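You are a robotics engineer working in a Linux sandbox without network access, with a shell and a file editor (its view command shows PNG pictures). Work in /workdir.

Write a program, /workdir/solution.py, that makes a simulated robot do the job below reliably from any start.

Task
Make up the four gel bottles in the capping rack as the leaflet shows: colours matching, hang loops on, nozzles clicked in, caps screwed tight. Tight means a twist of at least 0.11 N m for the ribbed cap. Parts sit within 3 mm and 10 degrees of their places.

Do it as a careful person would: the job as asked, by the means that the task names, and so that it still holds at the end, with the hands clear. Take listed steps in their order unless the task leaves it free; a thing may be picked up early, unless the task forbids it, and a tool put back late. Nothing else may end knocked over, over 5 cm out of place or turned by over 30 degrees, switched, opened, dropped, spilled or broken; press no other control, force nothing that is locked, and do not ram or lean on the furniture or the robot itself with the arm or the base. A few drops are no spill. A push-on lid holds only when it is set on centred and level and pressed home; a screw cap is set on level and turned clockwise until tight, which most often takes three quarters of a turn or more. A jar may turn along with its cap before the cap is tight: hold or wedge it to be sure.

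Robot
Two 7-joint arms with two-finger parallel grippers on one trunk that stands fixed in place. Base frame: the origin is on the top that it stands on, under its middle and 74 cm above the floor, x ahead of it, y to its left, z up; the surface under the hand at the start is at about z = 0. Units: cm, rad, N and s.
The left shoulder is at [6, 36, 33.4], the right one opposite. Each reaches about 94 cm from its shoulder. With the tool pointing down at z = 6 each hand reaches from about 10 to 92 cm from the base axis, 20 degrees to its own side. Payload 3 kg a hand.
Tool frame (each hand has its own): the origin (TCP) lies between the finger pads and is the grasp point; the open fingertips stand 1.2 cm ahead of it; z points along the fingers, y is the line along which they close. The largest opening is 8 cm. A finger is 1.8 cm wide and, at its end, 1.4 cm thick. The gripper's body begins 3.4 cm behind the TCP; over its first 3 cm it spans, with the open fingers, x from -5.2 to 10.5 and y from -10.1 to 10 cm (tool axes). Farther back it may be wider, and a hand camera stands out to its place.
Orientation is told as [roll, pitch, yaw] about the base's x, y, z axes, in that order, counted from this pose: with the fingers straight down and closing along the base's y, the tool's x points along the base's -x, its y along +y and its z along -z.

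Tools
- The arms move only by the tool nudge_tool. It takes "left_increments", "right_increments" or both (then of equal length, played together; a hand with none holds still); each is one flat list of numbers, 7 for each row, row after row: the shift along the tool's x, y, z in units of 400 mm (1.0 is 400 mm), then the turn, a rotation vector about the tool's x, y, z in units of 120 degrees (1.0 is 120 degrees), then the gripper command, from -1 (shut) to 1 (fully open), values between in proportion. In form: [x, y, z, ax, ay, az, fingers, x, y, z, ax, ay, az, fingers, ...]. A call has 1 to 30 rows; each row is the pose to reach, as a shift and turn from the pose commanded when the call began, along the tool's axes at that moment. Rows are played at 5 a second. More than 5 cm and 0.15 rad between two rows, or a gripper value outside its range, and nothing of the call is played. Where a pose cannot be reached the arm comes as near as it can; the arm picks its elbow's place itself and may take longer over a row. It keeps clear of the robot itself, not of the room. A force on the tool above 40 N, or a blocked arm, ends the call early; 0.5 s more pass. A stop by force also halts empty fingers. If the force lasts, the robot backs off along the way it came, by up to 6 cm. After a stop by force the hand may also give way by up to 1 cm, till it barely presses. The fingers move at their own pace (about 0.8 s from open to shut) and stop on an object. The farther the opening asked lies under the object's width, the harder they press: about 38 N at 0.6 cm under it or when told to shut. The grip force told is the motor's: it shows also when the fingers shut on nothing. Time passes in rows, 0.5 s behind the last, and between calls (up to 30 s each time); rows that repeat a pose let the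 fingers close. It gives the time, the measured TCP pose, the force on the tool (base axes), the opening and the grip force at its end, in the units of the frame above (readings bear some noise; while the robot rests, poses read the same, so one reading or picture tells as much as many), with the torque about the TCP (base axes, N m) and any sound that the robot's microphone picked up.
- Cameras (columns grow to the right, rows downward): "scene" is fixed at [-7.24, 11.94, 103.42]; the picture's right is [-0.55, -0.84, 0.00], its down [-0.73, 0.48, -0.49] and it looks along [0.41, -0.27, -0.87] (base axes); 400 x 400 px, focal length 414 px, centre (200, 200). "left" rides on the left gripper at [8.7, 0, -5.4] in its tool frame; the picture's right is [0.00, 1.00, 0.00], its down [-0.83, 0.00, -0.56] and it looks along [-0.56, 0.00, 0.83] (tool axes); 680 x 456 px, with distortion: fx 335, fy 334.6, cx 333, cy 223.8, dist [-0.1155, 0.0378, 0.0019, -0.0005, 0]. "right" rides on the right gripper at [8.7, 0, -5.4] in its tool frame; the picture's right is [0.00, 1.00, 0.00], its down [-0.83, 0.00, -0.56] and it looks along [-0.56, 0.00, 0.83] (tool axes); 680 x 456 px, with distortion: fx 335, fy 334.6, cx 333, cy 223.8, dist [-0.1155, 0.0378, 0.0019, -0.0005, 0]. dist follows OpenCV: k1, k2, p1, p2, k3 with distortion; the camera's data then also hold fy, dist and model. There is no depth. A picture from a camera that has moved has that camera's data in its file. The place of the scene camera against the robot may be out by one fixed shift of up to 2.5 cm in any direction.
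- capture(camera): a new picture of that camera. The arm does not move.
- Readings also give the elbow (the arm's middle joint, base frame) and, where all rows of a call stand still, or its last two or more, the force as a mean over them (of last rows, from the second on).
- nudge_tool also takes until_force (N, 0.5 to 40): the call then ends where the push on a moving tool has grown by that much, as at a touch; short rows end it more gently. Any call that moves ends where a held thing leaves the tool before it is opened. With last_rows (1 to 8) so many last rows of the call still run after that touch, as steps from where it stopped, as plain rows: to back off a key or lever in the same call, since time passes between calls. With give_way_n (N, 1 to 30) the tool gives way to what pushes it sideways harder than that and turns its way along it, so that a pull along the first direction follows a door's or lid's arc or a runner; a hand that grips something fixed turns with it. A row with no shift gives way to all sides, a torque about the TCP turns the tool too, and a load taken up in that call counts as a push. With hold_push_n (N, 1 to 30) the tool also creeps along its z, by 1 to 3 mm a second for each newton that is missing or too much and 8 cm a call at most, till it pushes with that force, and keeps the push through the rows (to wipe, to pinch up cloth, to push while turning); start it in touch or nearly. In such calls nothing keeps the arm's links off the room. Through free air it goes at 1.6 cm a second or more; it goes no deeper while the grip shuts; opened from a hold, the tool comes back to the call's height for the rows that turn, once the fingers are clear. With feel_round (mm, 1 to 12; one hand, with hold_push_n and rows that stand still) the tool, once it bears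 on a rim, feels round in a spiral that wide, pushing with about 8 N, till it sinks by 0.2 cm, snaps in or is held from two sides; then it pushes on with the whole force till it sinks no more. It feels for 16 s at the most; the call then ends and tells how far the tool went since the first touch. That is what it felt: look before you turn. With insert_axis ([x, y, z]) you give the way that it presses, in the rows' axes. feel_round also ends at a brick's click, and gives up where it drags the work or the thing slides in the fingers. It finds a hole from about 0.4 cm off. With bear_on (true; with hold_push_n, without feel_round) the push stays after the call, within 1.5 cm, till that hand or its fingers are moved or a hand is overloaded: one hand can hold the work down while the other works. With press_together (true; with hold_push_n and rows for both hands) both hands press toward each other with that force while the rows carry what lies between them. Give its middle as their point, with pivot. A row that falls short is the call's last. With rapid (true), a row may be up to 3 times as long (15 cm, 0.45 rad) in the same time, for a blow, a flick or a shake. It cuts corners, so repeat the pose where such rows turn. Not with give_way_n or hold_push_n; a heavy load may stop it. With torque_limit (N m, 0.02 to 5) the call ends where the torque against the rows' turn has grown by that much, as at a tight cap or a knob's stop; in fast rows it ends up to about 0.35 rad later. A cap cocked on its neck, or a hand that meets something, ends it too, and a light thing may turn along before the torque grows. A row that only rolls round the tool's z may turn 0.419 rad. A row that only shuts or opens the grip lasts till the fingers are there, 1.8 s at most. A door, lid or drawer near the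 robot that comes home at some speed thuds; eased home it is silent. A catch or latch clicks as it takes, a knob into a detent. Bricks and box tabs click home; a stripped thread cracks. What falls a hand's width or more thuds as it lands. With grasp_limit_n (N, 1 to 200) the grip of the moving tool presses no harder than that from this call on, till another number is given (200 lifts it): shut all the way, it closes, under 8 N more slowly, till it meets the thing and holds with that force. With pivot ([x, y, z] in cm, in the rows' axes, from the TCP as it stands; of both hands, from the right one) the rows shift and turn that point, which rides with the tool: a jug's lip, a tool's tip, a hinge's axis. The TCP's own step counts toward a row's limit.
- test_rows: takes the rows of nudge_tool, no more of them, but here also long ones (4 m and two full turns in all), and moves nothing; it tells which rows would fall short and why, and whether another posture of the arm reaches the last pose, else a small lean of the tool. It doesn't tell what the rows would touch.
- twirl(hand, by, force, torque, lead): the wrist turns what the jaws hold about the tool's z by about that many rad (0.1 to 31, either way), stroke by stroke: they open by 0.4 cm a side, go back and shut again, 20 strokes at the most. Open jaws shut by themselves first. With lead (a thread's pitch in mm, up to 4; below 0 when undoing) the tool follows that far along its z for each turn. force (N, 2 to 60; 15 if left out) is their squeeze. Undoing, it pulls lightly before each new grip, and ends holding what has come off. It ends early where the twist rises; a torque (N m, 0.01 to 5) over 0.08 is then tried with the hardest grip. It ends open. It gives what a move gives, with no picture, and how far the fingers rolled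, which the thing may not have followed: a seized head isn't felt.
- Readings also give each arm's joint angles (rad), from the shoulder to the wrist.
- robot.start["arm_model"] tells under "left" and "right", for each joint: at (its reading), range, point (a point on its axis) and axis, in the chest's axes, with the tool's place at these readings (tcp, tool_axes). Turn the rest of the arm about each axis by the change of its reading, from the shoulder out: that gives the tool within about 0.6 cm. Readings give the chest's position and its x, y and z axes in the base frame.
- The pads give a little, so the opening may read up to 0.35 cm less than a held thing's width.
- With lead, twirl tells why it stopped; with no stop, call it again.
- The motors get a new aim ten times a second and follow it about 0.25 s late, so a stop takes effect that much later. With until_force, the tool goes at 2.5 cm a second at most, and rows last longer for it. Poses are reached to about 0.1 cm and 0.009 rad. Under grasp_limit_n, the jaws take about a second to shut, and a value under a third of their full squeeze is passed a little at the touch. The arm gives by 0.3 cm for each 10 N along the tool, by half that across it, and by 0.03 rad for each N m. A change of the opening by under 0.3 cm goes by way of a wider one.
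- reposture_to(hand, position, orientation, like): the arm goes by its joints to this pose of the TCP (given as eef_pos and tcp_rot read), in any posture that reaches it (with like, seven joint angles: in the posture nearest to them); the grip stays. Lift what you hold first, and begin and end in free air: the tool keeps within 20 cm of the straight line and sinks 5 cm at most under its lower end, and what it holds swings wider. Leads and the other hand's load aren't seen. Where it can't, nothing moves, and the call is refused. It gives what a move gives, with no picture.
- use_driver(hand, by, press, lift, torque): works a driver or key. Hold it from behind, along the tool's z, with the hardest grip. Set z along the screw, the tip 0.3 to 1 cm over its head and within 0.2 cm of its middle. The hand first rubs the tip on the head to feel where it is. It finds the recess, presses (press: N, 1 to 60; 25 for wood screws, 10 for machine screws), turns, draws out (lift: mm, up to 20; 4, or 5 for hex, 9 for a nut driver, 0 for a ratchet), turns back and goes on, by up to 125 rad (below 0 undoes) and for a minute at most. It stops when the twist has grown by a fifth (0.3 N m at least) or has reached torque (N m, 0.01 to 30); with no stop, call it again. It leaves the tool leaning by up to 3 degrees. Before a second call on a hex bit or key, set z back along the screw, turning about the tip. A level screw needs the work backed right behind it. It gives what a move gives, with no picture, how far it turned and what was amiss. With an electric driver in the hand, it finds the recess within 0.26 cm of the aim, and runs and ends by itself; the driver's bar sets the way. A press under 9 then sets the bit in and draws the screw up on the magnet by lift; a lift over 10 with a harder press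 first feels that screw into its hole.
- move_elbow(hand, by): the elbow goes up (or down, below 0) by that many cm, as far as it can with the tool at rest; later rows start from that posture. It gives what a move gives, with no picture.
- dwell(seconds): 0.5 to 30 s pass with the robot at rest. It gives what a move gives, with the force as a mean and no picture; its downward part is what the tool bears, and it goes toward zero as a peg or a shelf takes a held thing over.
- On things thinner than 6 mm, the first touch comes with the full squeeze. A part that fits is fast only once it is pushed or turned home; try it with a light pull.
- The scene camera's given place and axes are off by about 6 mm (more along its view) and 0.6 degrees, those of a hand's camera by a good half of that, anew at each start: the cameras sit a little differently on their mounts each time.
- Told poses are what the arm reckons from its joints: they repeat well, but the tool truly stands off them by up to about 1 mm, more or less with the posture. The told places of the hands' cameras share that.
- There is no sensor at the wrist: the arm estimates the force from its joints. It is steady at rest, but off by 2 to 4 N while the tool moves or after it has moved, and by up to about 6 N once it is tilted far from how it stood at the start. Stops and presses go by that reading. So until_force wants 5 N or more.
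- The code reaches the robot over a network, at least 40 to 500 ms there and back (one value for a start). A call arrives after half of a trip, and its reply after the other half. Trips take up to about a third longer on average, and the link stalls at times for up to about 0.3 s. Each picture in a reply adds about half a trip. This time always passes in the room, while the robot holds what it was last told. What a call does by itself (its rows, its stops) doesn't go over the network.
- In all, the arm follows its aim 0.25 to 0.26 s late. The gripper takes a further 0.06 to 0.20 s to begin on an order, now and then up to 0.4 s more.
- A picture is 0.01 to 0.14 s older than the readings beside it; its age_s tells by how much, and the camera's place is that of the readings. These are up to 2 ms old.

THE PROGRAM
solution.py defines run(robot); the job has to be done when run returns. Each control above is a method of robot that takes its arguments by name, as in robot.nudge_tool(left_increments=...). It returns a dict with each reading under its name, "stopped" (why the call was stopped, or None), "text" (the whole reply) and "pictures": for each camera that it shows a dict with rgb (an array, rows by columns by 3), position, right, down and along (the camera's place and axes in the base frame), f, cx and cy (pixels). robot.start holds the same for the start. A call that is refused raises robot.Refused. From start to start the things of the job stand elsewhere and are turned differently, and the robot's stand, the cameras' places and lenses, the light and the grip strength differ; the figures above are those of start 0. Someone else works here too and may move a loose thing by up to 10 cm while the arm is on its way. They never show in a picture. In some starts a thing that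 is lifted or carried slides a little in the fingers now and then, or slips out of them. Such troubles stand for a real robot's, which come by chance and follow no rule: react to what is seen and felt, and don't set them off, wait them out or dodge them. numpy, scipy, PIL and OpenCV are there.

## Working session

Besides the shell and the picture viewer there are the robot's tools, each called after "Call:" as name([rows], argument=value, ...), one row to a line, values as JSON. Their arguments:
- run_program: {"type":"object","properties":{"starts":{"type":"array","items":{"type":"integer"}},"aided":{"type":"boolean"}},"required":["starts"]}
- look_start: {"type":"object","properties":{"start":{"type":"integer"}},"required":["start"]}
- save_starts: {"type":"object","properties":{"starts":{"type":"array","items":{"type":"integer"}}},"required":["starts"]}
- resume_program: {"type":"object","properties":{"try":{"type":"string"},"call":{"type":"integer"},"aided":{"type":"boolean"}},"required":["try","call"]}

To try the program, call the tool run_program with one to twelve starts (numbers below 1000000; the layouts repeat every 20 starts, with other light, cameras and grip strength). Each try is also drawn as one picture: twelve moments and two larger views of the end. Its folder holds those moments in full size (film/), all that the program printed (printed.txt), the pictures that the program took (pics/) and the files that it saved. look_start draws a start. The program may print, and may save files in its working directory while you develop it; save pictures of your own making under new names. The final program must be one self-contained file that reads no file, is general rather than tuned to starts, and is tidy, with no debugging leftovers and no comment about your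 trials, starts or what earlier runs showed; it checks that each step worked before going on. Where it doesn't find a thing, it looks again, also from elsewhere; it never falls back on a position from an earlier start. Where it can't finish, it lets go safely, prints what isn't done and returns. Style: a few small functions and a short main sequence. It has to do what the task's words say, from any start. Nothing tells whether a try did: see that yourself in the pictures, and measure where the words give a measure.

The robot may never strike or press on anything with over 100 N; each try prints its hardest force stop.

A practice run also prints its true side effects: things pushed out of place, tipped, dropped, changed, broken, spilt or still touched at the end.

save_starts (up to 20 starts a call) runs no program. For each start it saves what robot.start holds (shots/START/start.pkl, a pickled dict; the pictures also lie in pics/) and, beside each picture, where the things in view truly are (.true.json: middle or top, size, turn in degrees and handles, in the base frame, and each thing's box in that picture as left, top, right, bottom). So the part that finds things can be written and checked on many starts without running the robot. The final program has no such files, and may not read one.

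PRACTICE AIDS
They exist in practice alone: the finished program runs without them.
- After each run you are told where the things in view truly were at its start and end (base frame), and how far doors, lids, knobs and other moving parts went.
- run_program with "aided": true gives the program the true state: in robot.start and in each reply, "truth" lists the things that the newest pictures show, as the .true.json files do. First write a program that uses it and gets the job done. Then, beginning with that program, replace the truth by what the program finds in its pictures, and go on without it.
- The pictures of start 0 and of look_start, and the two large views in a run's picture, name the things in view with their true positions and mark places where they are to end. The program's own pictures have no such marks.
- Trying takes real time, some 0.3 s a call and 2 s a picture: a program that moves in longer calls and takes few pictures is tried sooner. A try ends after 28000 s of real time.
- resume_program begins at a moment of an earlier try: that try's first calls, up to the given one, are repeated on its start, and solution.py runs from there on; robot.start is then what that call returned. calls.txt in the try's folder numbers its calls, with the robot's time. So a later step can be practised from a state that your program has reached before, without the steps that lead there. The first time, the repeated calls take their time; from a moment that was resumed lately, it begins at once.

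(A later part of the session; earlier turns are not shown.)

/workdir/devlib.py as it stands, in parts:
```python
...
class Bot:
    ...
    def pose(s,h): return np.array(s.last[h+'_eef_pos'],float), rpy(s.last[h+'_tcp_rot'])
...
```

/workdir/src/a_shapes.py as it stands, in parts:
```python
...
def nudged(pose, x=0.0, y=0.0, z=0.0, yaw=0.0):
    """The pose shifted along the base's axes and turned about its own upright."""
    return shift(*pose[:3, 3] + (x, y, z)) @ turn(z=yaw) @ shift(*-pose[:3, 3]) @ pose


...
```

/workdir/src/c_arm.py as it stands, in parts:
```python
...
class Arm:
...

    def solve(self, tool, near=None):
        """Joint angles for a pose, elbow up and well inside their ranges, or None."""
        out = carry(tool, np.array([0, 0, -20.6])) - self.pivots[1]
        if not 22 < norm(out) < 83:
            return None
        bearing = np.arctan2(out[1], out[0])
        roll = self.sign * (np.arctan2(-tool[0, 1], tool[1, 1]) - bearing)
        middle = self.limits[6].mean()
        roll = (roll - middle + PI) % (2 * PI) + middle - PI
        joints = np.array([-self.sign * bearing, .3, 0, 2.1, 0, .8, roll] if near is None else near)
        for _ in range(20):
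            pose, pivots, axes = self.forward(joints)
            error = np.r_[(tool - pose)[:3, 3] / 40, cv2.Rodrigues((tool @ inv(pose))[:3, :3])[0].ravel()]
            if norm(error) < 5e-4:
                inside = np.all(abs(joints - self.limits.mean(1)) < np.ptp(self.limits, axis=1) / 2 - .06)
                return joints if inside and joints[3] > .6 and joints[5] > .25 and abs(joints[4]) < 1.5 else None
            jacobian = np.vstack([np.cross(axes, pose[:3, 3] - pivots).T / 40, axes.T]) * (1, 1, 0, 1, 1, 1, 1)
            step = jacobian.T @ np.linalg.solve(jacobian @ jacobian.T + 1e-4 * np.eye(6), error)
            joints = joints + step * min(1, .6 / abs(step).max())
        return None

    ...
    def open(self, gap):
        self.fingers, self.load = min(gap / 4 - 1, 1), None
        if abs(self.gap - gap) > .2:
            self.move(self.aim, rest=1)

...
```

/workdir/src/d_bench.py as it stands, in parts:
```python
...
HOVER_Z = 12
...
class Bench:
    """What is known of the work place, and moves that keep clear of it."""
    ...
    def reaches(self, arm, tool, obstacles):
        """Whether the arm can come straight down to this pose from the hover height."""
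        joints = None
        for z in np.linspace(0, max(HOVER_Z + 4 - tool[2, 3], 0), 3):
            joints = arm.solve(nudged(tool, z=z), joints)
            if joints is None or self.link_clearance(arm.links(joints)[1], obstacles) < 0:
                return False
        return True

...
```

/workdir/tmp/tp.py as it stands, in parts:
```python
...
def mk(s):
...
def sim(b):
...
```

```bash
cd /workdir; cat src/e_job.py; cat solution.py; cat dev.py; cat devtrace.py; cat tmp/build.sh
```

```text
# ---------------------------------------------------------------- finding things

def racked_bodies(bench):
    return [body for part in bench.parts if part.done for body in part.bodies()]


def of_the_mat(bench, view):
    """The view, segmented, without the rack and what stands in it."""
    rack = carry(bench.arms[0].rack, corners((-3.7, -13.8, MAT_Z - RACK_Z), (3.7, 13.8, 0)))
    return view.without([rack] + racked_bodies(bench)).segment(bench.mat)


def rests(part):
    """The ways in which a part may rest on the mat."""
    return [shift(z=PEG_Z)] * (part.kind is LOOP) + [shift(z=MAT_Z)]


def spot(bench, part, views):
    """Where the views show a part on the mat, apart from the others, or None."""
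    others = [other for other in bench.parts if other is not part and other.pose is not None]
    taken = np.array([body.mean(0) for other in others for body in other.bodies()]).reshape(-1, 3)

    def allowed(pose):
        return np.all(abs(carry(inv(bench.mat), pose[:3, 3])[:2]) < np.add(MAT_SIZE, 3) / 2) and \
            np.all(norm(taken[:, :2] - pose[:2, 3], axis=1) > 1.7)

    pose, value = locate(views, part.kind, part.colour, rests(part), allowed)
    return pose if value > .25 else None


def from_above(x, y):
    """The tool pose from which the camera looks straight down on a place."""
    return shift(x, y, 41) @ turn(y=CAMERA_LEAN) @ TOOL_DOWN @ shift(*-CAMERA_AT)


def calibrate(bench, arm, rack):
    """Find how this arm's camera sits and where it sees the rack; returns the views taken."""
    views, obstacles = [], bench.obstacles(arm)
    for x, y, z, yaw in ((0, -6, 17, 0), (2, 0, 12, .7), (2, 0, 17, 1.6), (0, 6, 14, PI)):
        poses = [nudged(rack @ shift(x, (y - away) * arm.sign, z - RACK_Z), yaw=-yaw * arm.sign) @ TOOL_DOWN
                 for away in (0, 4, 8, 12)]
        bench.travel(arm, next((pose for pose in poses if bench.reaches(arm, pose, obstacles)), poses[-1]))
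        views.append(arm.look())
    arm.rack, arm.mount, share = fit_mount(views, rack)
    if share < .6:
        raise Trouble(f'the {arm.side} camera does not see the rack clearly')
    return views


def read_patches(bench, rack, views):
    """Which pocket has which colour; returns the rack's pose with the patches on its -x side."""
    views = [view.without([]).segment(bench.mat) for view in views]
    pockets = {}
    for y in POCKETS_Y:
        patch = carry(rack, corners((PATCH_X - .3, y - 1, 0), (PATCH_X + .3, y + 1, 0)))[None]
        votes = {colour: sum(view.sample(np.float32(view.colours[colour]), view.project(patch)).sum() for view in views)
                 for colour in HUES}
        pockets[max(votes, key=votes.get)] = y
    if len(pockets) < len(POCKETS_Y):
        raise Trouble('the colour patches of the rack cannot be told apart')
    return pockets


def get_bearings(bench):
    """Find the mat, the rack and the parts, and calibrate both cameras."""
    right, left = bench.arms
    bench.engage(right)
    views = []
    for y in (-24, 4):
        bench.travel(right, from_above(37, y))
        views.append(right.look())
    rack = find_rectangle(views, RACK_SIZE, RACK_Z, 1, np.arange(-.6, .61, .1))
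    bench.mat = find_rectangle(views, MAT_SIZE, MAT_Z, -1, [0])
    if rack is None or bench.mat is None:
        raise Trouble('the rack on its mat is not in view')
    rack = nudged(fit_rack(views, rack, (6, 4, 2))[0])
    rack[2, 3] = RACK_Z
    close = calibrate(bench, right, rack)
    for view in views:
        view.remount(right.mount)
    bench.mat = find_rectangle(views, MAT_SIZE, MAT_Z, -1, [0])
    bench.pockets = read_patches(bench, right.rack, views + close)
    close += calibrate(bench, bench.engage(left), right.rack)
    for y in (8, 28):
        bench.travel(left, from_above(*bench.mat[:2, 3] + (3, y)))
        views.append(left.look())
    search(bench, [of_the_mat(bench, view) for view in views])


def lookouts(bench):
    """Tool poses from which to search the mat: from above, then lower and from both sides."""
    x, y = bench.mat[:2, 3]
    yield from (from_above(x + 3, y + along) for along in (0, 25, -25))
    for along, yaw in product((27, 9, -9, -27), (0, PI)):
        yield shift(x + 3 - 6 * np.cos(yaw), y + along, 24) @ turn(z=yaw) @ TOOL_DOWN


def search(bench, views=(), wanted=None):
    """Look from one place after another until the missing parts are found."""
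    views, places = list(views), lookouts(bench)
    while True:
        missing = [part for part in wanted or bench.parts if part.pose is None]
        for part in sorted(missing, key=lambda part: part.kind is NOZZLE) if len(views) > 1 else ():
            part.pose = spot(bench, part, views)
        place = next(places, None)
        if place is None or all(part.pose is not None for part in missing):
            return
        for arm in (bench.active, bench.other(bench.active)):
            if bench.reaches(arm, place, bench.obstacles_when_engaged(arm, ())):
                bench.travel(bench.engage(arm), place)
                views.append(of_the_mat(bench, arm.look()))
                break


def refresh(bench, view):
    """Follow loose parts that this view shows to have been moved."""
    for part in bench.parts:
        if not part.done:
            here = -1 if part.pose is None else agreement(view, part.kind, part.colour, part.pose)
            if here < .3:
                pose = spot(bench, part, [view])
                if pose is not None or here < -.3:
                    part.pose = pose


# ---------------------------------------------------------------- handling a part

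def vantage(bench, plan):
    """A pose like the grasp, but higher and aside, so that the camera looks steeply down on the part."""
    part, obstacles = plan.part, bench.obstacles(plan.arm)
    tool = at_height(part.pose @ plan.grasp, HOVER_Z + .5)
    for slant in (.22, .34):
        slant = max(slant, lean_of(tool))
        camera, ray = carry(tool, CAMERA_AT), tool[:3, :3] @ (-np.sin(slant), 0, np.cos(slant))
        offset = carry(part.pose, part.kind.middle) - camera
        pose = nudged(tool, *offset - ray * offset[2] / ray[2])
        if bench.reaches(plan.arm, pose, obstacles) and bench.hand_clearance(pose, plan.arm.gap, obstacles) > .8:
            return pose
    return tool


def still_there(bench, plan, views):
    """Take a look; returns whether the part is about where it was thought, with room for the fingers."""
    part, expected = plan.part, plan.part.pose
    views.append(of_the_mat(bench, plan.arm.look()))
    if len(views) > 1 and agreement(views[-1], part.kind, part.colour, expected) < .3:
        part.pose = spot(bench, part, views)
    refresh(bench, views[-1])
    return part.pose is not None and np.all(abs(part.pose - expected)[:3, 3] < (1.5, 1.5, .1)) and \
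        bench.descent_clearance(part.pose @ plan.grasp, plan.width, bench.obstacles(plan.arm, [part])) > 0


def sight(bench, plan):
    """Measure the part's pose from above and come down close over it; returns whether the plan still holds."""
    arm, part, views = plan.arm, plan.part, []
    arm.open(plan.width + FINGER_PLAY)
    bench.travel(arm, vantage(bench, plan))
    if not still_there(bench, plan, views):
        return False
    pose, share = refine(views[0], part.kind, part.pose)
    if share < .4 or agreement(views[0], part.kind, part.colour, pose) < .25:
        part.pose = None
        return False
    part.pose = pose
    arm.move(at_height(pose @ plan.grasp, HOVER_Z))
    arm.move(at_height(pose @ plan.grasp, carry(pose, part.kind.points)[:, 2].max() + 2.3))
    return still_there(bench, plan, views) and norm((part.pose - pose)[:3, 3]) < .01


def pick_up(bench, plan):
    """Grip the part and lift it."""
    arm, part = plan.arm, plan.part
    if arm.move(part.pose @ plan.grasp, step=.5, until_force=8):
        raise Trouble(f'the fingers met something on the way to the {part}')
    arm.shut()
    if abs(arm.gap - plan.width + .1) > .35:
        raise Trouble(f'the fingers did not close on the {part}')
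    if part.pose[2, 3] > MAT_Z + .4 and part.kind is LOOP:
        bench.pegs.append(part.pose)
    held = inv(arm.tool) @ part.pose
    plan.grasp = inv(shift(y=-held[1, 3]) @ held)
    part.pose, arm.load = None, carry(inv(plan.grasp), part.kind.points)
    in_hand(plan)
    arm.rise_to(HOVER_Z + plan.grasp[2, 3])


def in_hand(plan):
    """The grasp as the hand's camera shows it now."""
    view, kind = plan.arm.look(), plan.part.kind
    pose, share, values = fit_held(view, kind, view.tool @ inv(plan.grasp))
    return shift(z=values[0]) @ plan.grasp if share > .5 and kind is not BOTTLE and values[0] > .15 else plan.grasp


def way_in(plan, home):
    """The part's poses from above its place on; a loop is hooked over the neck aslant, then laid level."""
    kind = plan.part.kind
    if kind is not LOOP:
        return [at_height(home, kind.entry_z + .8)]
    hinge = (home @ plan.grasp)[:3, 1] * np.sign(plan.tilt)
    low_side = np.cross(hinge, (0, 0, 1))
    edge = home[:3, 3] + .87 * low_side
    return [shift(*edge + out * low_side + (0, 0, kind.entry_z - kind.home_z + z)) @
            turn(*hinge * tilt) @ shift(*-edge) @ home
            for tilt, out, z in ((HOOK_TILT, .23, .7), (HOOK_TILT, .23, -.25), (HOOK_TILT, -.22, -.25),
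                                 (0, -.22, -.4), (0, 0, -.7))]


def try_home(plan, home):
    """One guarded try at putting the held part in this pose; returns whether it went home."""
    arm, kind = plan.arm, plan.part.kind
    first, *further = way_in(plan, home)
    arm.rise_to((first @ plan.grasp)[2, 3] - .3)
    arm.move(first @ plan.grasp)
    grasp = in_hand(plan)
    if any(arm.move(pose @ grasp, step=.2, until_force=8) for pose in further):
        return False
    arm.move(nudged(home, z=-.5) @ grasp, step=.15 if kind is NOZZLE else .25, until_force=7)
    short = (arm.tool - home @ grasp)[2, 3]
    if kind is not NOZZLE:
        return short < (1 if kind is BOTTLE else .4)
    if 'snap' not in arm.reply['text'] and short < .55:
        arm.move(nudged(home, z=-.9) @ grasp, step=.1, until_force=12)
    return 'snap' in arm.reply['text']


def insert(bench, plan):
    """Bring the held part home, feeling round for its place if need be."""
    arm, part = plan.arm, plan.part
    view = arm.look().without(racked_bodies(bench) + [carry(arm.tool, arm.load)])
    rack, share = fit_rack([view], arm.rack)
    home = (rack @ inv(arm.rack) if share > .5 else np.eye(4)) @ plan.goal
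    across = (home @ plan.grasp)[:2, 1]
    for x, y in ((0, 0), (1, 0), (-1, 0), (0, 1), (0, -1), (2, 0), (-2, 0), (1, 1), (-1, -1), (1, -1), (-1, 1)):
        pose = nudged(home, *.14 * (x * across[::-1] * (1, -1) + y * across))
        if try_home(plan, pose):
            part.pose, part.done = pose, True
            return
    raise Trouble(f'the {part} does not go home')


def tighten(plan):
    arm, part = plan.arm, plan.part
    if abs(plan.tilt) > .05:
        arm.open(plan.width + FINGER_PLAY)
        arm.move(nudged(part.pose, z=CAP.grip_z) @ turn(z=yaw_of(plan.grasp) + PI) @ TOOL_DOWN)
    for _ in range(3):
        stopped = arm.call('twirl', hand=arm.side, by=16, force=20, torque=.2, lead=2.5)
        arm.aim, arm.fingers, arm.load = arm.tool, arm.gap / 4 - 1, None
        if 'torque' in stopped:
            return
    raise Trouble(f'the {part} does not get tight')


def deliver(bench, plan):
    """Take the held part to its goal and let go of it there."""
    arm, part = plan.arm, plan.part
    bench.travel(arm, at_height(plan.goal, HOVER_Z) @ plan.grasp)
    if plan.homing:
        insert(bench, plan)
        if part.kind is CAP:
            tighten(plan)
    else:
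        arm.move(nudged(plan.goal, z=1.5) @ plan.grasp)
        arm.move(nudged(plan.goal, z=-.3) @ plan.grasp, step=.25, until_force=6)
        part.pose = plan.goal
    arm.open(plan.width + FINGER_PLAY)
    arm.rise_to(HOVER_Z + 2)
    check(plan, arm.look())


def check(plan, view):
    pass


def recover(bench, plan):
    """Set down what the hand still holds, and get clear."""
    arm = plan.arm
    plan.part.failures.append(plan)
    if arm.load is not None and arm.gap > plan.width - .6:
        arm.rise_to(HOVER_Z + plan.grasp[2, 3])
        plan.homing = False
        if bench.find_goal(plan, bench.free_places(plan.part), bench.obstacles(arm)):
            deliver(bench, plan)
    arm.open(plan.width + FINGER_PLAY)
    arm.rise_to(HOVER_Z + 2)


def handle(bench, plan):
    """Carry out one plan; after a mishap the part is left for another try."""
    bench.engage(plan.arm)
    try:
        if sight(bench, plan):
            pick_up(bench, plan)
            deliver(bench, plan)
        plan.arm.rise_to(HOVER_Z)
    except Trouble as trouble:
        print(f'The {plan.part} needs another try: {trouble}')
        recover(bench, plan)


def do_step(bench, kind):
    """Bring the four parts of one kind home."""
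    for _ in range(16):
        parts = [part for part in bench.parts if part.kind is kind and not part.done]
        if not parts:
            return
        search(bench, wanted=parts)
        handle(bench, bench.choose(parts))
    raise Trouble(f'not every {kind.name} is in its place')


def run(robot):
    bench = Bench(robot)
    try:
        get_bearings(bench)
        for kind in STEPS:
            do_step(bench, kind)
    except Trouble as trouble:
        print('Giving up:', trouble)
    for arm in bench.arms:
        bench.park(arm)
    print('Not done:', ', '.join(str(part) for part in bench.parts if not part.done) or 'nothing')
import sys; sys.path.insert(0,'/workdir')
import importlib, job, dev, devtrace
def run(robot):
    importlib.reload(job); importlib.reload(dev); importlib.reload(devtrace)
    dev.main(job, devtrace, robot)
"""Development harness: logging proxy around the robot and tracing of job functions."""
import sys, time, pickle, traceback, functools
import numpy as np
np.set_printoptions(precision=2, suppress=True, linewidth=200)
class Proxy:
    def __init__(s, robot):
        s._r=robot; s.start=robot.start; s.Refused=robot.Refused; s.n=0; s.t=0; s.truth=robot.start.get('truth'); s.pics=0
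    def __getattr__(s, name):
        f=getattr(s._r,name)
        def g(**kw):
            s.n+=1
            try: r=f(**kw)
            except s.Refused as e:
                print(f'  #{s.n} {name} REFUSED {e}'); raise
            s.t=r.get('time',s.t)
            if r.get('truth') is not None: s.truth=r['truth']
            if name=='capture':
                print(f'  #{s.n} capture {kw["camera"]}'); return r
            h=kw.get('hand') or ('left' if 'left_increments' in kw else 'right')
            ex={k:v for k,v in kw.items() if k not in('hand','left_increments','right_increments','position','orientation','like')}
            txt=r.get('text',''); heard=[l for l in txt.split('\n') if 'heard' in l or 'leant' in l]
            if h+'_eef_pos' in r:
                print(f'  #{s.n} t{s.t:.1f} {name[:6]} {h[0]} {r[h+"_eef_pos"]} rot{r[h+"_tcp_rot"]} F{r[h+"_force"]} gap {r[h+"_finger_gap"]} {ex or ""} {"STOP "+r["stopped"][:90] if r["stopped"] else ""} {heard or ""}')
            return r
        return g
def trace(job,name,fmt,owner=None):
    owner=owner or job; f=getattr(owner,name)
    @functools.wraps(f)
    def g(*a,**k):
        t=time.process_time(); r=f(*a,**k)
        m=fmt(r,*a,**k)
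        if m: print(f'{name} ({time.process_time()-t:.1f}s): {m}')
        return r
    setattr(owner,name,g)
def P(job,pose):
    if pose is None: return 'None'
    return f'{pose[:3,3]} yaw {np.degrees(job.yaw_of(pose)):.1f} zz {pose[2,2]:.3f}'
def near(px,pose,kind=None):
    if not px.truth or pose is None: return ''
    ts=[t for t in px.truth if 'centre' in t and (kind is None or kind.name.split()[-1] in t['name'])]
    if not ts: return ''
    t=min(ts,key=lambda t:np.linalg.norm(np.array(t['centre'][:2])-pose[:2,3]))
    return f' | true {t["name"]} {t["centre"]} yaw {t.get("yaw")} {t.get("size")}'
def main(job,devtrace,robot):
    import builtins
    log=open('log.txt','w',buffering=1); real=builtins.print
    def lp(*a,**k): real(*a,**k,file=log)
    def both(*a,**k): real(*a,**k); lp(*a,**k)
    globals()['print']=lp; devtrace.print=lp; job.print=both
    px=Proxy(robot); px.store=[]; devtrace.install(job,px)
    try: job.run(px)
    except Exception:
        lp(traceback.format_exc()); real(traceback.format_exc()[-600:])
    finally: pickle.dump(px.store,open('store.pkl','wb'))
from dev import *
def install(job,px):
    p=lambda x:P(job,x)
    trace(job,'refine',lambda r,views,kind,pose,*a:f'{kind.name} {p(r[0])} share {r[1]:.2f}'+near(px,r[0],kind))
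    trace(job,'fit_rack',lambda r,views,rack,*a:f'{p(r[0])} d{(r[0]-rack)[:3,3]} share {r[1]:.2f}')
    trace(job,'fit_mount',lambda r,*a:f'{p(r[0])} mount {r[1][:3]} {np.degrees(r[1][3:])} share {r[2]:.2f}')
    trace(job,'in_hand',lambda r,view,part,grasp:f'{part} {r[0]} share {r[1]:.2f} pose {p(view.tool@job.inv(grasp))}'+near(px,view.tool@job.inv(grasp),part.kind))
    trace(job,'spot',lambda r,bench,part,views:f'{part} {p(r)}' if r is not None else '')
    trace(job,'plan',lambda r,bench,part:f'{part} '+(f'{r.arm.side} cost {r.cost:.1f} lean {np.degrees(np.arccos(-r.grasp[2,2])):.0f}' if r else 'None'),job.Bench)
    trace(job,'sight',lambda r,bench,part,plan:f'=== {part} {r}')
    trace(job,'insert',lambda r,bench,part,plan,g:f'=== {part} at {p(part.pose)}'+near(px,part.pose,part.kind))
    def vd(v): return dict(pic=v.pic,tool=v.tool,camera=v.camera,gap=v.gap,mount=v.mount,truth=v.truth)
    old=job.View.__init__
    def init(s,picture,tool,gap,mount):
        old(s,picture,tool,gap,mount); s.pic=picture; s.gap=gap; s.mount=mount; s.truth=px.truth; s.n=px.n
    job.View.__init__=init
    def keep(name,fn):
        f=getattr(job,name)
        def g(*a,**k):
            r=f(*a,**k); px.store.append((name,px.n,fn(r,*a,**k))); return r
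        setattr(job,name,g)
    keep('in_hand',lambda r,view,part,grasp:dict(view=vd(view),kind=part.kind.name,colour=part.colour,grasp=grasp,r=r))
    keep('refine',lambda r,views,kind,pose,*a:dict(views=[vd(v) for v in views],kind=kind.name,pose=pose,r=r))
cd /workdir; cat src/[a-z]_*.py > job.py
```

```bash
cd /workdir/tmp; cat tp.py; echo ------; cat dbg1.py; echo -----; cat dbg3.py; echo ----; cat data.py; echo; cat lg.sh; cat ov.py; nproc; free -g
```

```text
# offline planning test with true layouts
from tv import *
import job
KN={'hang loop':LOOP,'dropper nozzle':NOZZLE,'ribbed cap':CAP}
def kind(t): return BOTTLE if t['name'].startswith('open') else KN.get(t['name'])
class Fake:
    class Refused(Exception): pass
    def __init__(s,n): s.start=pickle.load(open(f'/workdir/shots/{n}/start.pkl','rb'))
def swing(self,tool,joints): self.tool=self.aim=tool; self.joints=joints; N[0]+=1
Arm.swing=swing; N=[0]
def mk(s):
    b=Bench(Fake(s)); T=truth(data(s)); rk=rackpos(T)
    b.engage(b.arms[0])
    for y in (-24,4): b.travel(b.arms[0],from_above(37,y))
    b.mat=shift(rk[0]+5.5,rk[1],.6); b.pockets=dict(zip(HUES,POCKETS_Y[::-1]))
    for a in b.arms:
        b.engage(a); rack=shift(*rk,3.2); a.look=lambda:None; job.fit_mount=lambda v,r:(r,0,1); calibrate(b,a,rack)
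    for y in (8, 28): b.travel(a, from_above(*b.mat[:2, 3] + (3, y)))
    for k in STEPS:
        ts=[t for t in T if kind(t) is k]
        if k is BOTTLE: ts.sort(key=lambda t:['mint','lemon','rose','lavender'].index(t['name'].split()[1]))
        if k is LOOP: ts=[dict(centre=[rk[0]+x+.75,rk[1]+y],yaw=0) for x,y in ((-.5,-27.5),(6,-27.5),(5,-20.5),(-1.5,-20.5))]
        for p,t in zip([p for p in b.parts if p.kind is k],ts): p.pose=shift(t['centre'][0]-.75*(k is LOOP),t['centre'][1],1.4 if k is LOOP else .6)@turn(z=np.radians(t['yaw']))
    return b
def sim(b):
      out=''
      for k in STEPS:
        for i in range(9):
            left=[p for p in b.parts if p.kind is k and not p.done]
            if not left: break
            pl=b.choose(left); p=pl.part; a=b.engage(pl.arm); a.gap=pl.width+1.1; t=p.pose@pl.grasp
            v=vantage(b,pl); b.travel(a,v)
            if p.kind is LOOP and p.pose[2,3]>1: b.pegs.append(p.pose)
            p.pose=None; a.load=carry(inv(pl.grasp),p.kind.points); a.gap=pl.width
            t=at_height(t,HOVER_Z+pl.grasp[2,3]); a.swing(t,a.solve(t))
            b.travel(a,at_height(pl.goal,HOVER_Z)@pl.grasp); p.pose=pl.goal; p.done=pl.homing; a.load=None
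            out+=a.side[0].upper()+('' if pl.homing else f'<{p}>')+("'" if norm((v-t)[:2,3])<.01 else '')+(f'({pl.cost:.1f},{np.degrees(lean_of(pl.grasp)):.0f}d)' if pl.cost>4 else '')
        out+=' '
      for a in b.arms: b.park(a)
      return out
if __name__=='__main__':
  for s in map(int,sys.argv[1:] or range(20)):
    t0=time.time(); N[0]=0; out=''
    try:
      b=mk(s); out=f'[{N[0]}] '; out+=sim(b)
    except Trouble as e: out+=f' TROUBLE {e}'
    print(s,round(time.time()-t0,1),N[0],out)
------
from tp import *
np.set_printoptions(precision=2,suppress=True,linewidth=160)
def detail(b,arm,joints):
    obs=b.obstacles(arm); tool,sp=arm.links(joints)
    apart=norm(sp[:,None,:3]-obs[:,:3],axis=2)-sp[:,3:]-obs[:,3]
    i,j=np.unravel_index(apart.argmin(),apart.shape)
    rd=b.room_distance(sp[:,:3])-sp[:,3]
    return f'tool {tool[:3,3]} hand {b.hand_clearance(tool,arm.gap,obs):.2f} link {apart.min():.2f} (sp{i} {sp[i]} obs {obs[j]}) room {rd.min():.2f} sp{rd.argmin()}'
if __name__=='__main__':
  b=Bench(Fake(0)); r,l=b.arms
  b.engage(r)
  for y in (-24,4): b.travel(r,from_above(37,y))
  b.mat=shift(35.9,-6.6,.6); r.rack=shift(30.4,-6.6,3.2)
  t=shift(30.4,-.6,17)@TOOL_DOWN
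  q=r.solve(t); print(q); print(detail(b,r,r.joints))
  if q is not None:
    for j in np.linspace(r.joints,q,6): print(detail(b,r,j))
  b=Bench(Fake(2)); r,l=b.arms
  q=l.solve(b.parking(l)); print(q)
  for j in np.linspace(l.joints,q,6): print(detail(b,l,j))
-----
from dbg1 import *
import tp
old=Bench.travel
def travel(self,arm,tool):
    try: old(self,arm,tool)
    except Trouble:
        print('FAIL',arm.side,'from',arm.tool[:3,3],'q',arm.joints,'to',tool[:3,3], np.degrees(np.arctan2(-tool[0,1], tool[1,1])).round(), tool[2,2].round(2))
        q=arm.solve(tool); print(' q',q)
        if q is not None:
            for j in np.linspace(arm.joints,q,6): print('   ',detail(self,arm,j))
        raise
Bench.travel=travel
src=open('tp.py').read().split("if __name__=='__main__':")[1]
exec('if 1:'+src)
----
import pickle,glob,numpy as np,json
def data(s):
    return pickle.load(open(f"/workdir/runs/{'014' if s<10 else '015'}_start{s}/data.pkl",'rb'))
def truth(D):
    T={}
    for k in D:
        if k.endswith('_truth'):
            for t in D[k]: T[(t['name'],round(t['centre'][0]),round(t['centre'][1]))]=t
    return list(T.values())
def rackpos(T):
    lo=[t['centre'] for t in T if t['name']=='hang loop']
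    return np.array([max(p[0] for p in lo)-37.2+30.4, min(p[1] for p in lo)+34.1-6.6])

# usage: lg.sh run from to
awk -v a=$2 -v b=$3 '{ if (match($0,/^  #[0-9]+/)) n=substr($0,4,RLENGTH-3)+0; if (n>=a && n<=b) print }' /workdir/runs/$1/log.txt | grep -v "^spot\|capture\|^plan" | sed 's/STOP stopped in row \([0-9]*\) (.... *hand): the force on the tool changed.*/STOP \1/; s/rot\[[^]]*\]//; s/nudge_ //; s/ size.*//; s/\[[0-9.]*, [0-9.]*, [0-9.]*\]$//' | cut -c1-200
import sys,pickle; sys.path.insert(0,'/workdir')
from job import *
np.set_printoptions(precision=2,suppress=True,linewidth=200)
KIND={k.name:k for k in STEPS}
def mkview(d):
    v=View(d['pic'],d['tool'],d['gap'],d['mount']); return v
def store(run): return pickle.load(open(f'/workdir/runs/{run}/store.pkl','rb'))
def crop(v,centre,half=70,scale=3,draw=(),label='',gain=None):
    c=v.project(np.array(centre)); x0,y0=int(c[0]-half),int(c[1]-half)
    M=np.array([[scale,0,-x0*scale+(scale-1)/2],[0,scale,-y0*scale+(scale-1)/2]],float)
    im=v.image if gain is None else np.clip(v.image*gain,0,255)
    im=cv2.warpAffine(im.astype(np.uint8)[:,:,::-1].copy(),M,(2*half*scale,2*half*scale),flags=cv2.INTER_CUBIC)
    for pts,col in draw:
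        for p in v.project(pts):
            cv2.circle(im,tuple(np.round((M@np.r_[p,1])*4).astype(int)),3,col,-1,cv2.LINE_AA,2)
    cv2.putText(im,label,(3,14),0,.45,(255,255,0),1)
    return im
def grid(ims,n,name):
    h,w=ims[0].shape[:2]; ims=ims+[np.zeros_like(ims[0])]*(-len(ims)%n)
    cv2.imwrite(name,np.vstack([np.hstack(ims[i:i+n]) for i in range(0,len(ims),n)]))
if __name__=='__main__':
    ims=[]
    for name,n,d in store(sys.argv[1]):
        if name=='in_hand' and sys.argv[2] in d['kind']:
            v=mkview(d['view']); k=KIND[d['kind']]; pose=v.tool@inv(d['grasp'])
            ims.append(crop(v,carry(pose,np.vstack(k.solids).mean(0)),int(sys.argv[3]),int(sys.argv[4]),[(carry(pose,part_edges(k,v,pose)[0])[::2],(0,0,255))],f'{n} {d["colour"]}'))
    grid(ims,4,'a.png')
2
               total        used        free      shared  buff/cache   available
Mem:               3           0           3           0           0           3
Swap:              0           0           0
```

View /workdir/start0/pics/000_scene.png

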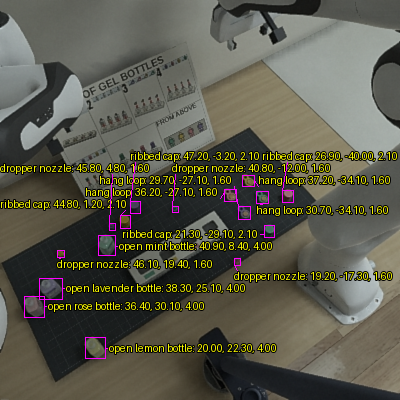

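```bash
cd /workdir; sh tmp/build.sh; cd tmp; time python3 dbg3.py 1 18
```

```text
FAIL right from [23.5  27.5  16.92] q [ 1.27  0.47  0.    1.91  0.42  0.64 -1.31] to [30.4  -4.9  16.92] -90.0 -0.96
 q None
1 0.7 27 [15]  TROUBLE the right arm has no clear way to [30.4 -4.9 16.9]
18 9.9 70 [15]  TROUBLE no part of this step can be reached
real	0m10.986s
user	0m11.111s
sys	0m0.064s
```

```bash
cd /workdir; python3 - <<'E'
import re
p='src/c_arm.py'; s=open(p).read()
s=s.replace('''    def solve(self, tool, near=None):
        """Joint angles for a pose, elbow up and well inside their ranges, or None."""''','''    def solve(self, tool, near=None, spare=0.0):
        """Joint angles for a pose, elbow up and inside their ranges with something to spare, or None."""''')
s=s.replace('''                inside = np.all(abs(joints - self.limits.mean(1)) < np.ptp(self.limits, axis=1) / 2 - .06)
                return joints if inside and joints[3] > .6 and joints[5] > .25 and abs(joints[4]) < 1.5 else None''','''                room = min(*np.ptp(self.limits, axis=1) / 2 - abs(joints - self.limits.mean(1)) - .04,
                           joints[3] - .55, joints[5] - .2, 1.55 - abs(joints[4]))
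                return joints if room > spare else None''')
open(p,'w').write(s)
p='src/d_bench.py'; s=open(p).read()
s=s.replace('''max(HOVER_Z + 4 - tool[2, 3], 0), 3):
            joints = arm.solve(nudged(tool, z=z), joints)''','''max(HOVER_Z + 5 - tool[2, 3], 0), 3):
            joints = arm.solve(nudged(tool, z=z), joints, spare=.04)''')
open(p,'w').write(s)
E
sh tmp/build.sh; cd tmp; cat > dbg4.py <<'E'
from tp import *
np.set_printoptions(precision=2,suppress=True,linewidth=160)
s=int(sys.argv[1]); b=mk(s)
old=Bench.choose
def ch(self,parts):
    try: r=old(self,parts); print(r.part,r.arm.side,r.homing,round(r.cost,1),r.part.pose[:3,3],'->',r.goal[:3,3]); return r
    except Trouble:
        print('FAIL',[(str(p),p.pose[:3,3]) for p in parts])
        for p in self.parts: print(p,p.pose[:3,3],p.done)
        raise
Bench.choose=ch
sim(b)
E
python3 dbg4.py 18 2>&1 | tail -50
```

```text
green bottle right True 1.4 [43.5 20.1  0.6] -> [25.4 13.3  1.4]
pink bottle right True 1.8 [43.7  4.1  0.6] -> [25.4  0.1  1.4]
yellow bottle right True 1.8 [36.1 30.9  0.6] -> [25.4  6.7  1.4]
purple bottle right True 4.4 [29.8 36.5  0.6] -> [25.4 -6.5  1.4]
pink hang loop left True 1.0 [ 30.4 -17.1   1.4] -> [25.4  0.1  6.6]
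yellow hang loop left True 1.8 [ 31.4 -24.1   1.4] -> [25.4  6.7  6.6]
green hang loop left True 3.1 [ 24.9 -24.1   1.4] -> [25.4 13.3  6.6]
purple hang loop left True 3.4 [ 23.9 -17.1   1.4] -> [25.4 -6.5  6.6]
yellow nozzle right True 1.0 [25.7 24.1  0.6] -> [25.4  6.7  7.6]
pink nozzle right True 0.0 [43.9 11.3  0.6] -> [25.4  0.1  7.6]
purple nozzle right True 0.2 [35.5 24.1  0.6] -> [25.4 -6.5  7.6]
green nozzle left True 2.8 [ 24.5 -13.2   0.6] -> [25.4 13.3  7.6]
purple cap left True 0.0 [44.4 -2.3  0.6] -> [25.4  -6.5   7.55]
pink cap left True 0.7 [ 43.8 -21.3   0.6] -> [25.4   0.1   7.55]
green cap right True 1.0 [36.6  7.9  0.6] -> [25.4  13.3   7.55]
FAIL [('yellow cap', array([18. , -0.6,  0.6]))]
green bottle [25.4 13.3  1.4] True
yellow bottle [25.4  6.7  1.4] True
pink bottle [25.4  0.1  1.4] True
purple bottle [25.4 -6.5  1.4] True
green hang loop [25.4 13.3  6.6] True
yellow hang loop [25.4  6.7  6.6] True
pink hang loop [25.4  0.1  6.6] True
purple hang loop [25.4 -6.5  6.6] True
green nozzle [25.4 13.3  7.6] True
yellow nozzle [25.4  6.7  7.6] True
pink nozzle [25.4  0.1  7.6] True
purple nozzle [25.4 -6.5  7.6] True
green cap [25.4  13.3   7.55] True
yellow cap [18.  -0.6  0.6] False
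pink cap [25.4   0.1   7.55] True
purple cap [25.4  -6.5   7.55] True
Traceback (most recent call last):
  File "/workdir/tmp/dbg4.py", line 12, in <module>
    sim(b)
    ~~~^^^
  File "/workdir/tmp/tp.py", line 31, in sim
    pl=b.choose(left); p=pl.part; a=b.engage(pl.arm); a.gap=pl.width+1.1; t=p.pose@pl.grasp
  File "/workdir/tmp/dbg4.py", line 6, in ch
    try: r=old(self,parts); print(r.part,r.arm.side,r.homing,round(r.cost,1),r.part.pose[:3,3],'->',r.goal[:3,3]); return r
           ~~~^^^^^^^^^^^^
  File "/workdir/job.py", line 790, in choose
    raise Trouble('no part of this step can be reached')
job.Trouble: no part of this step can be reached
```

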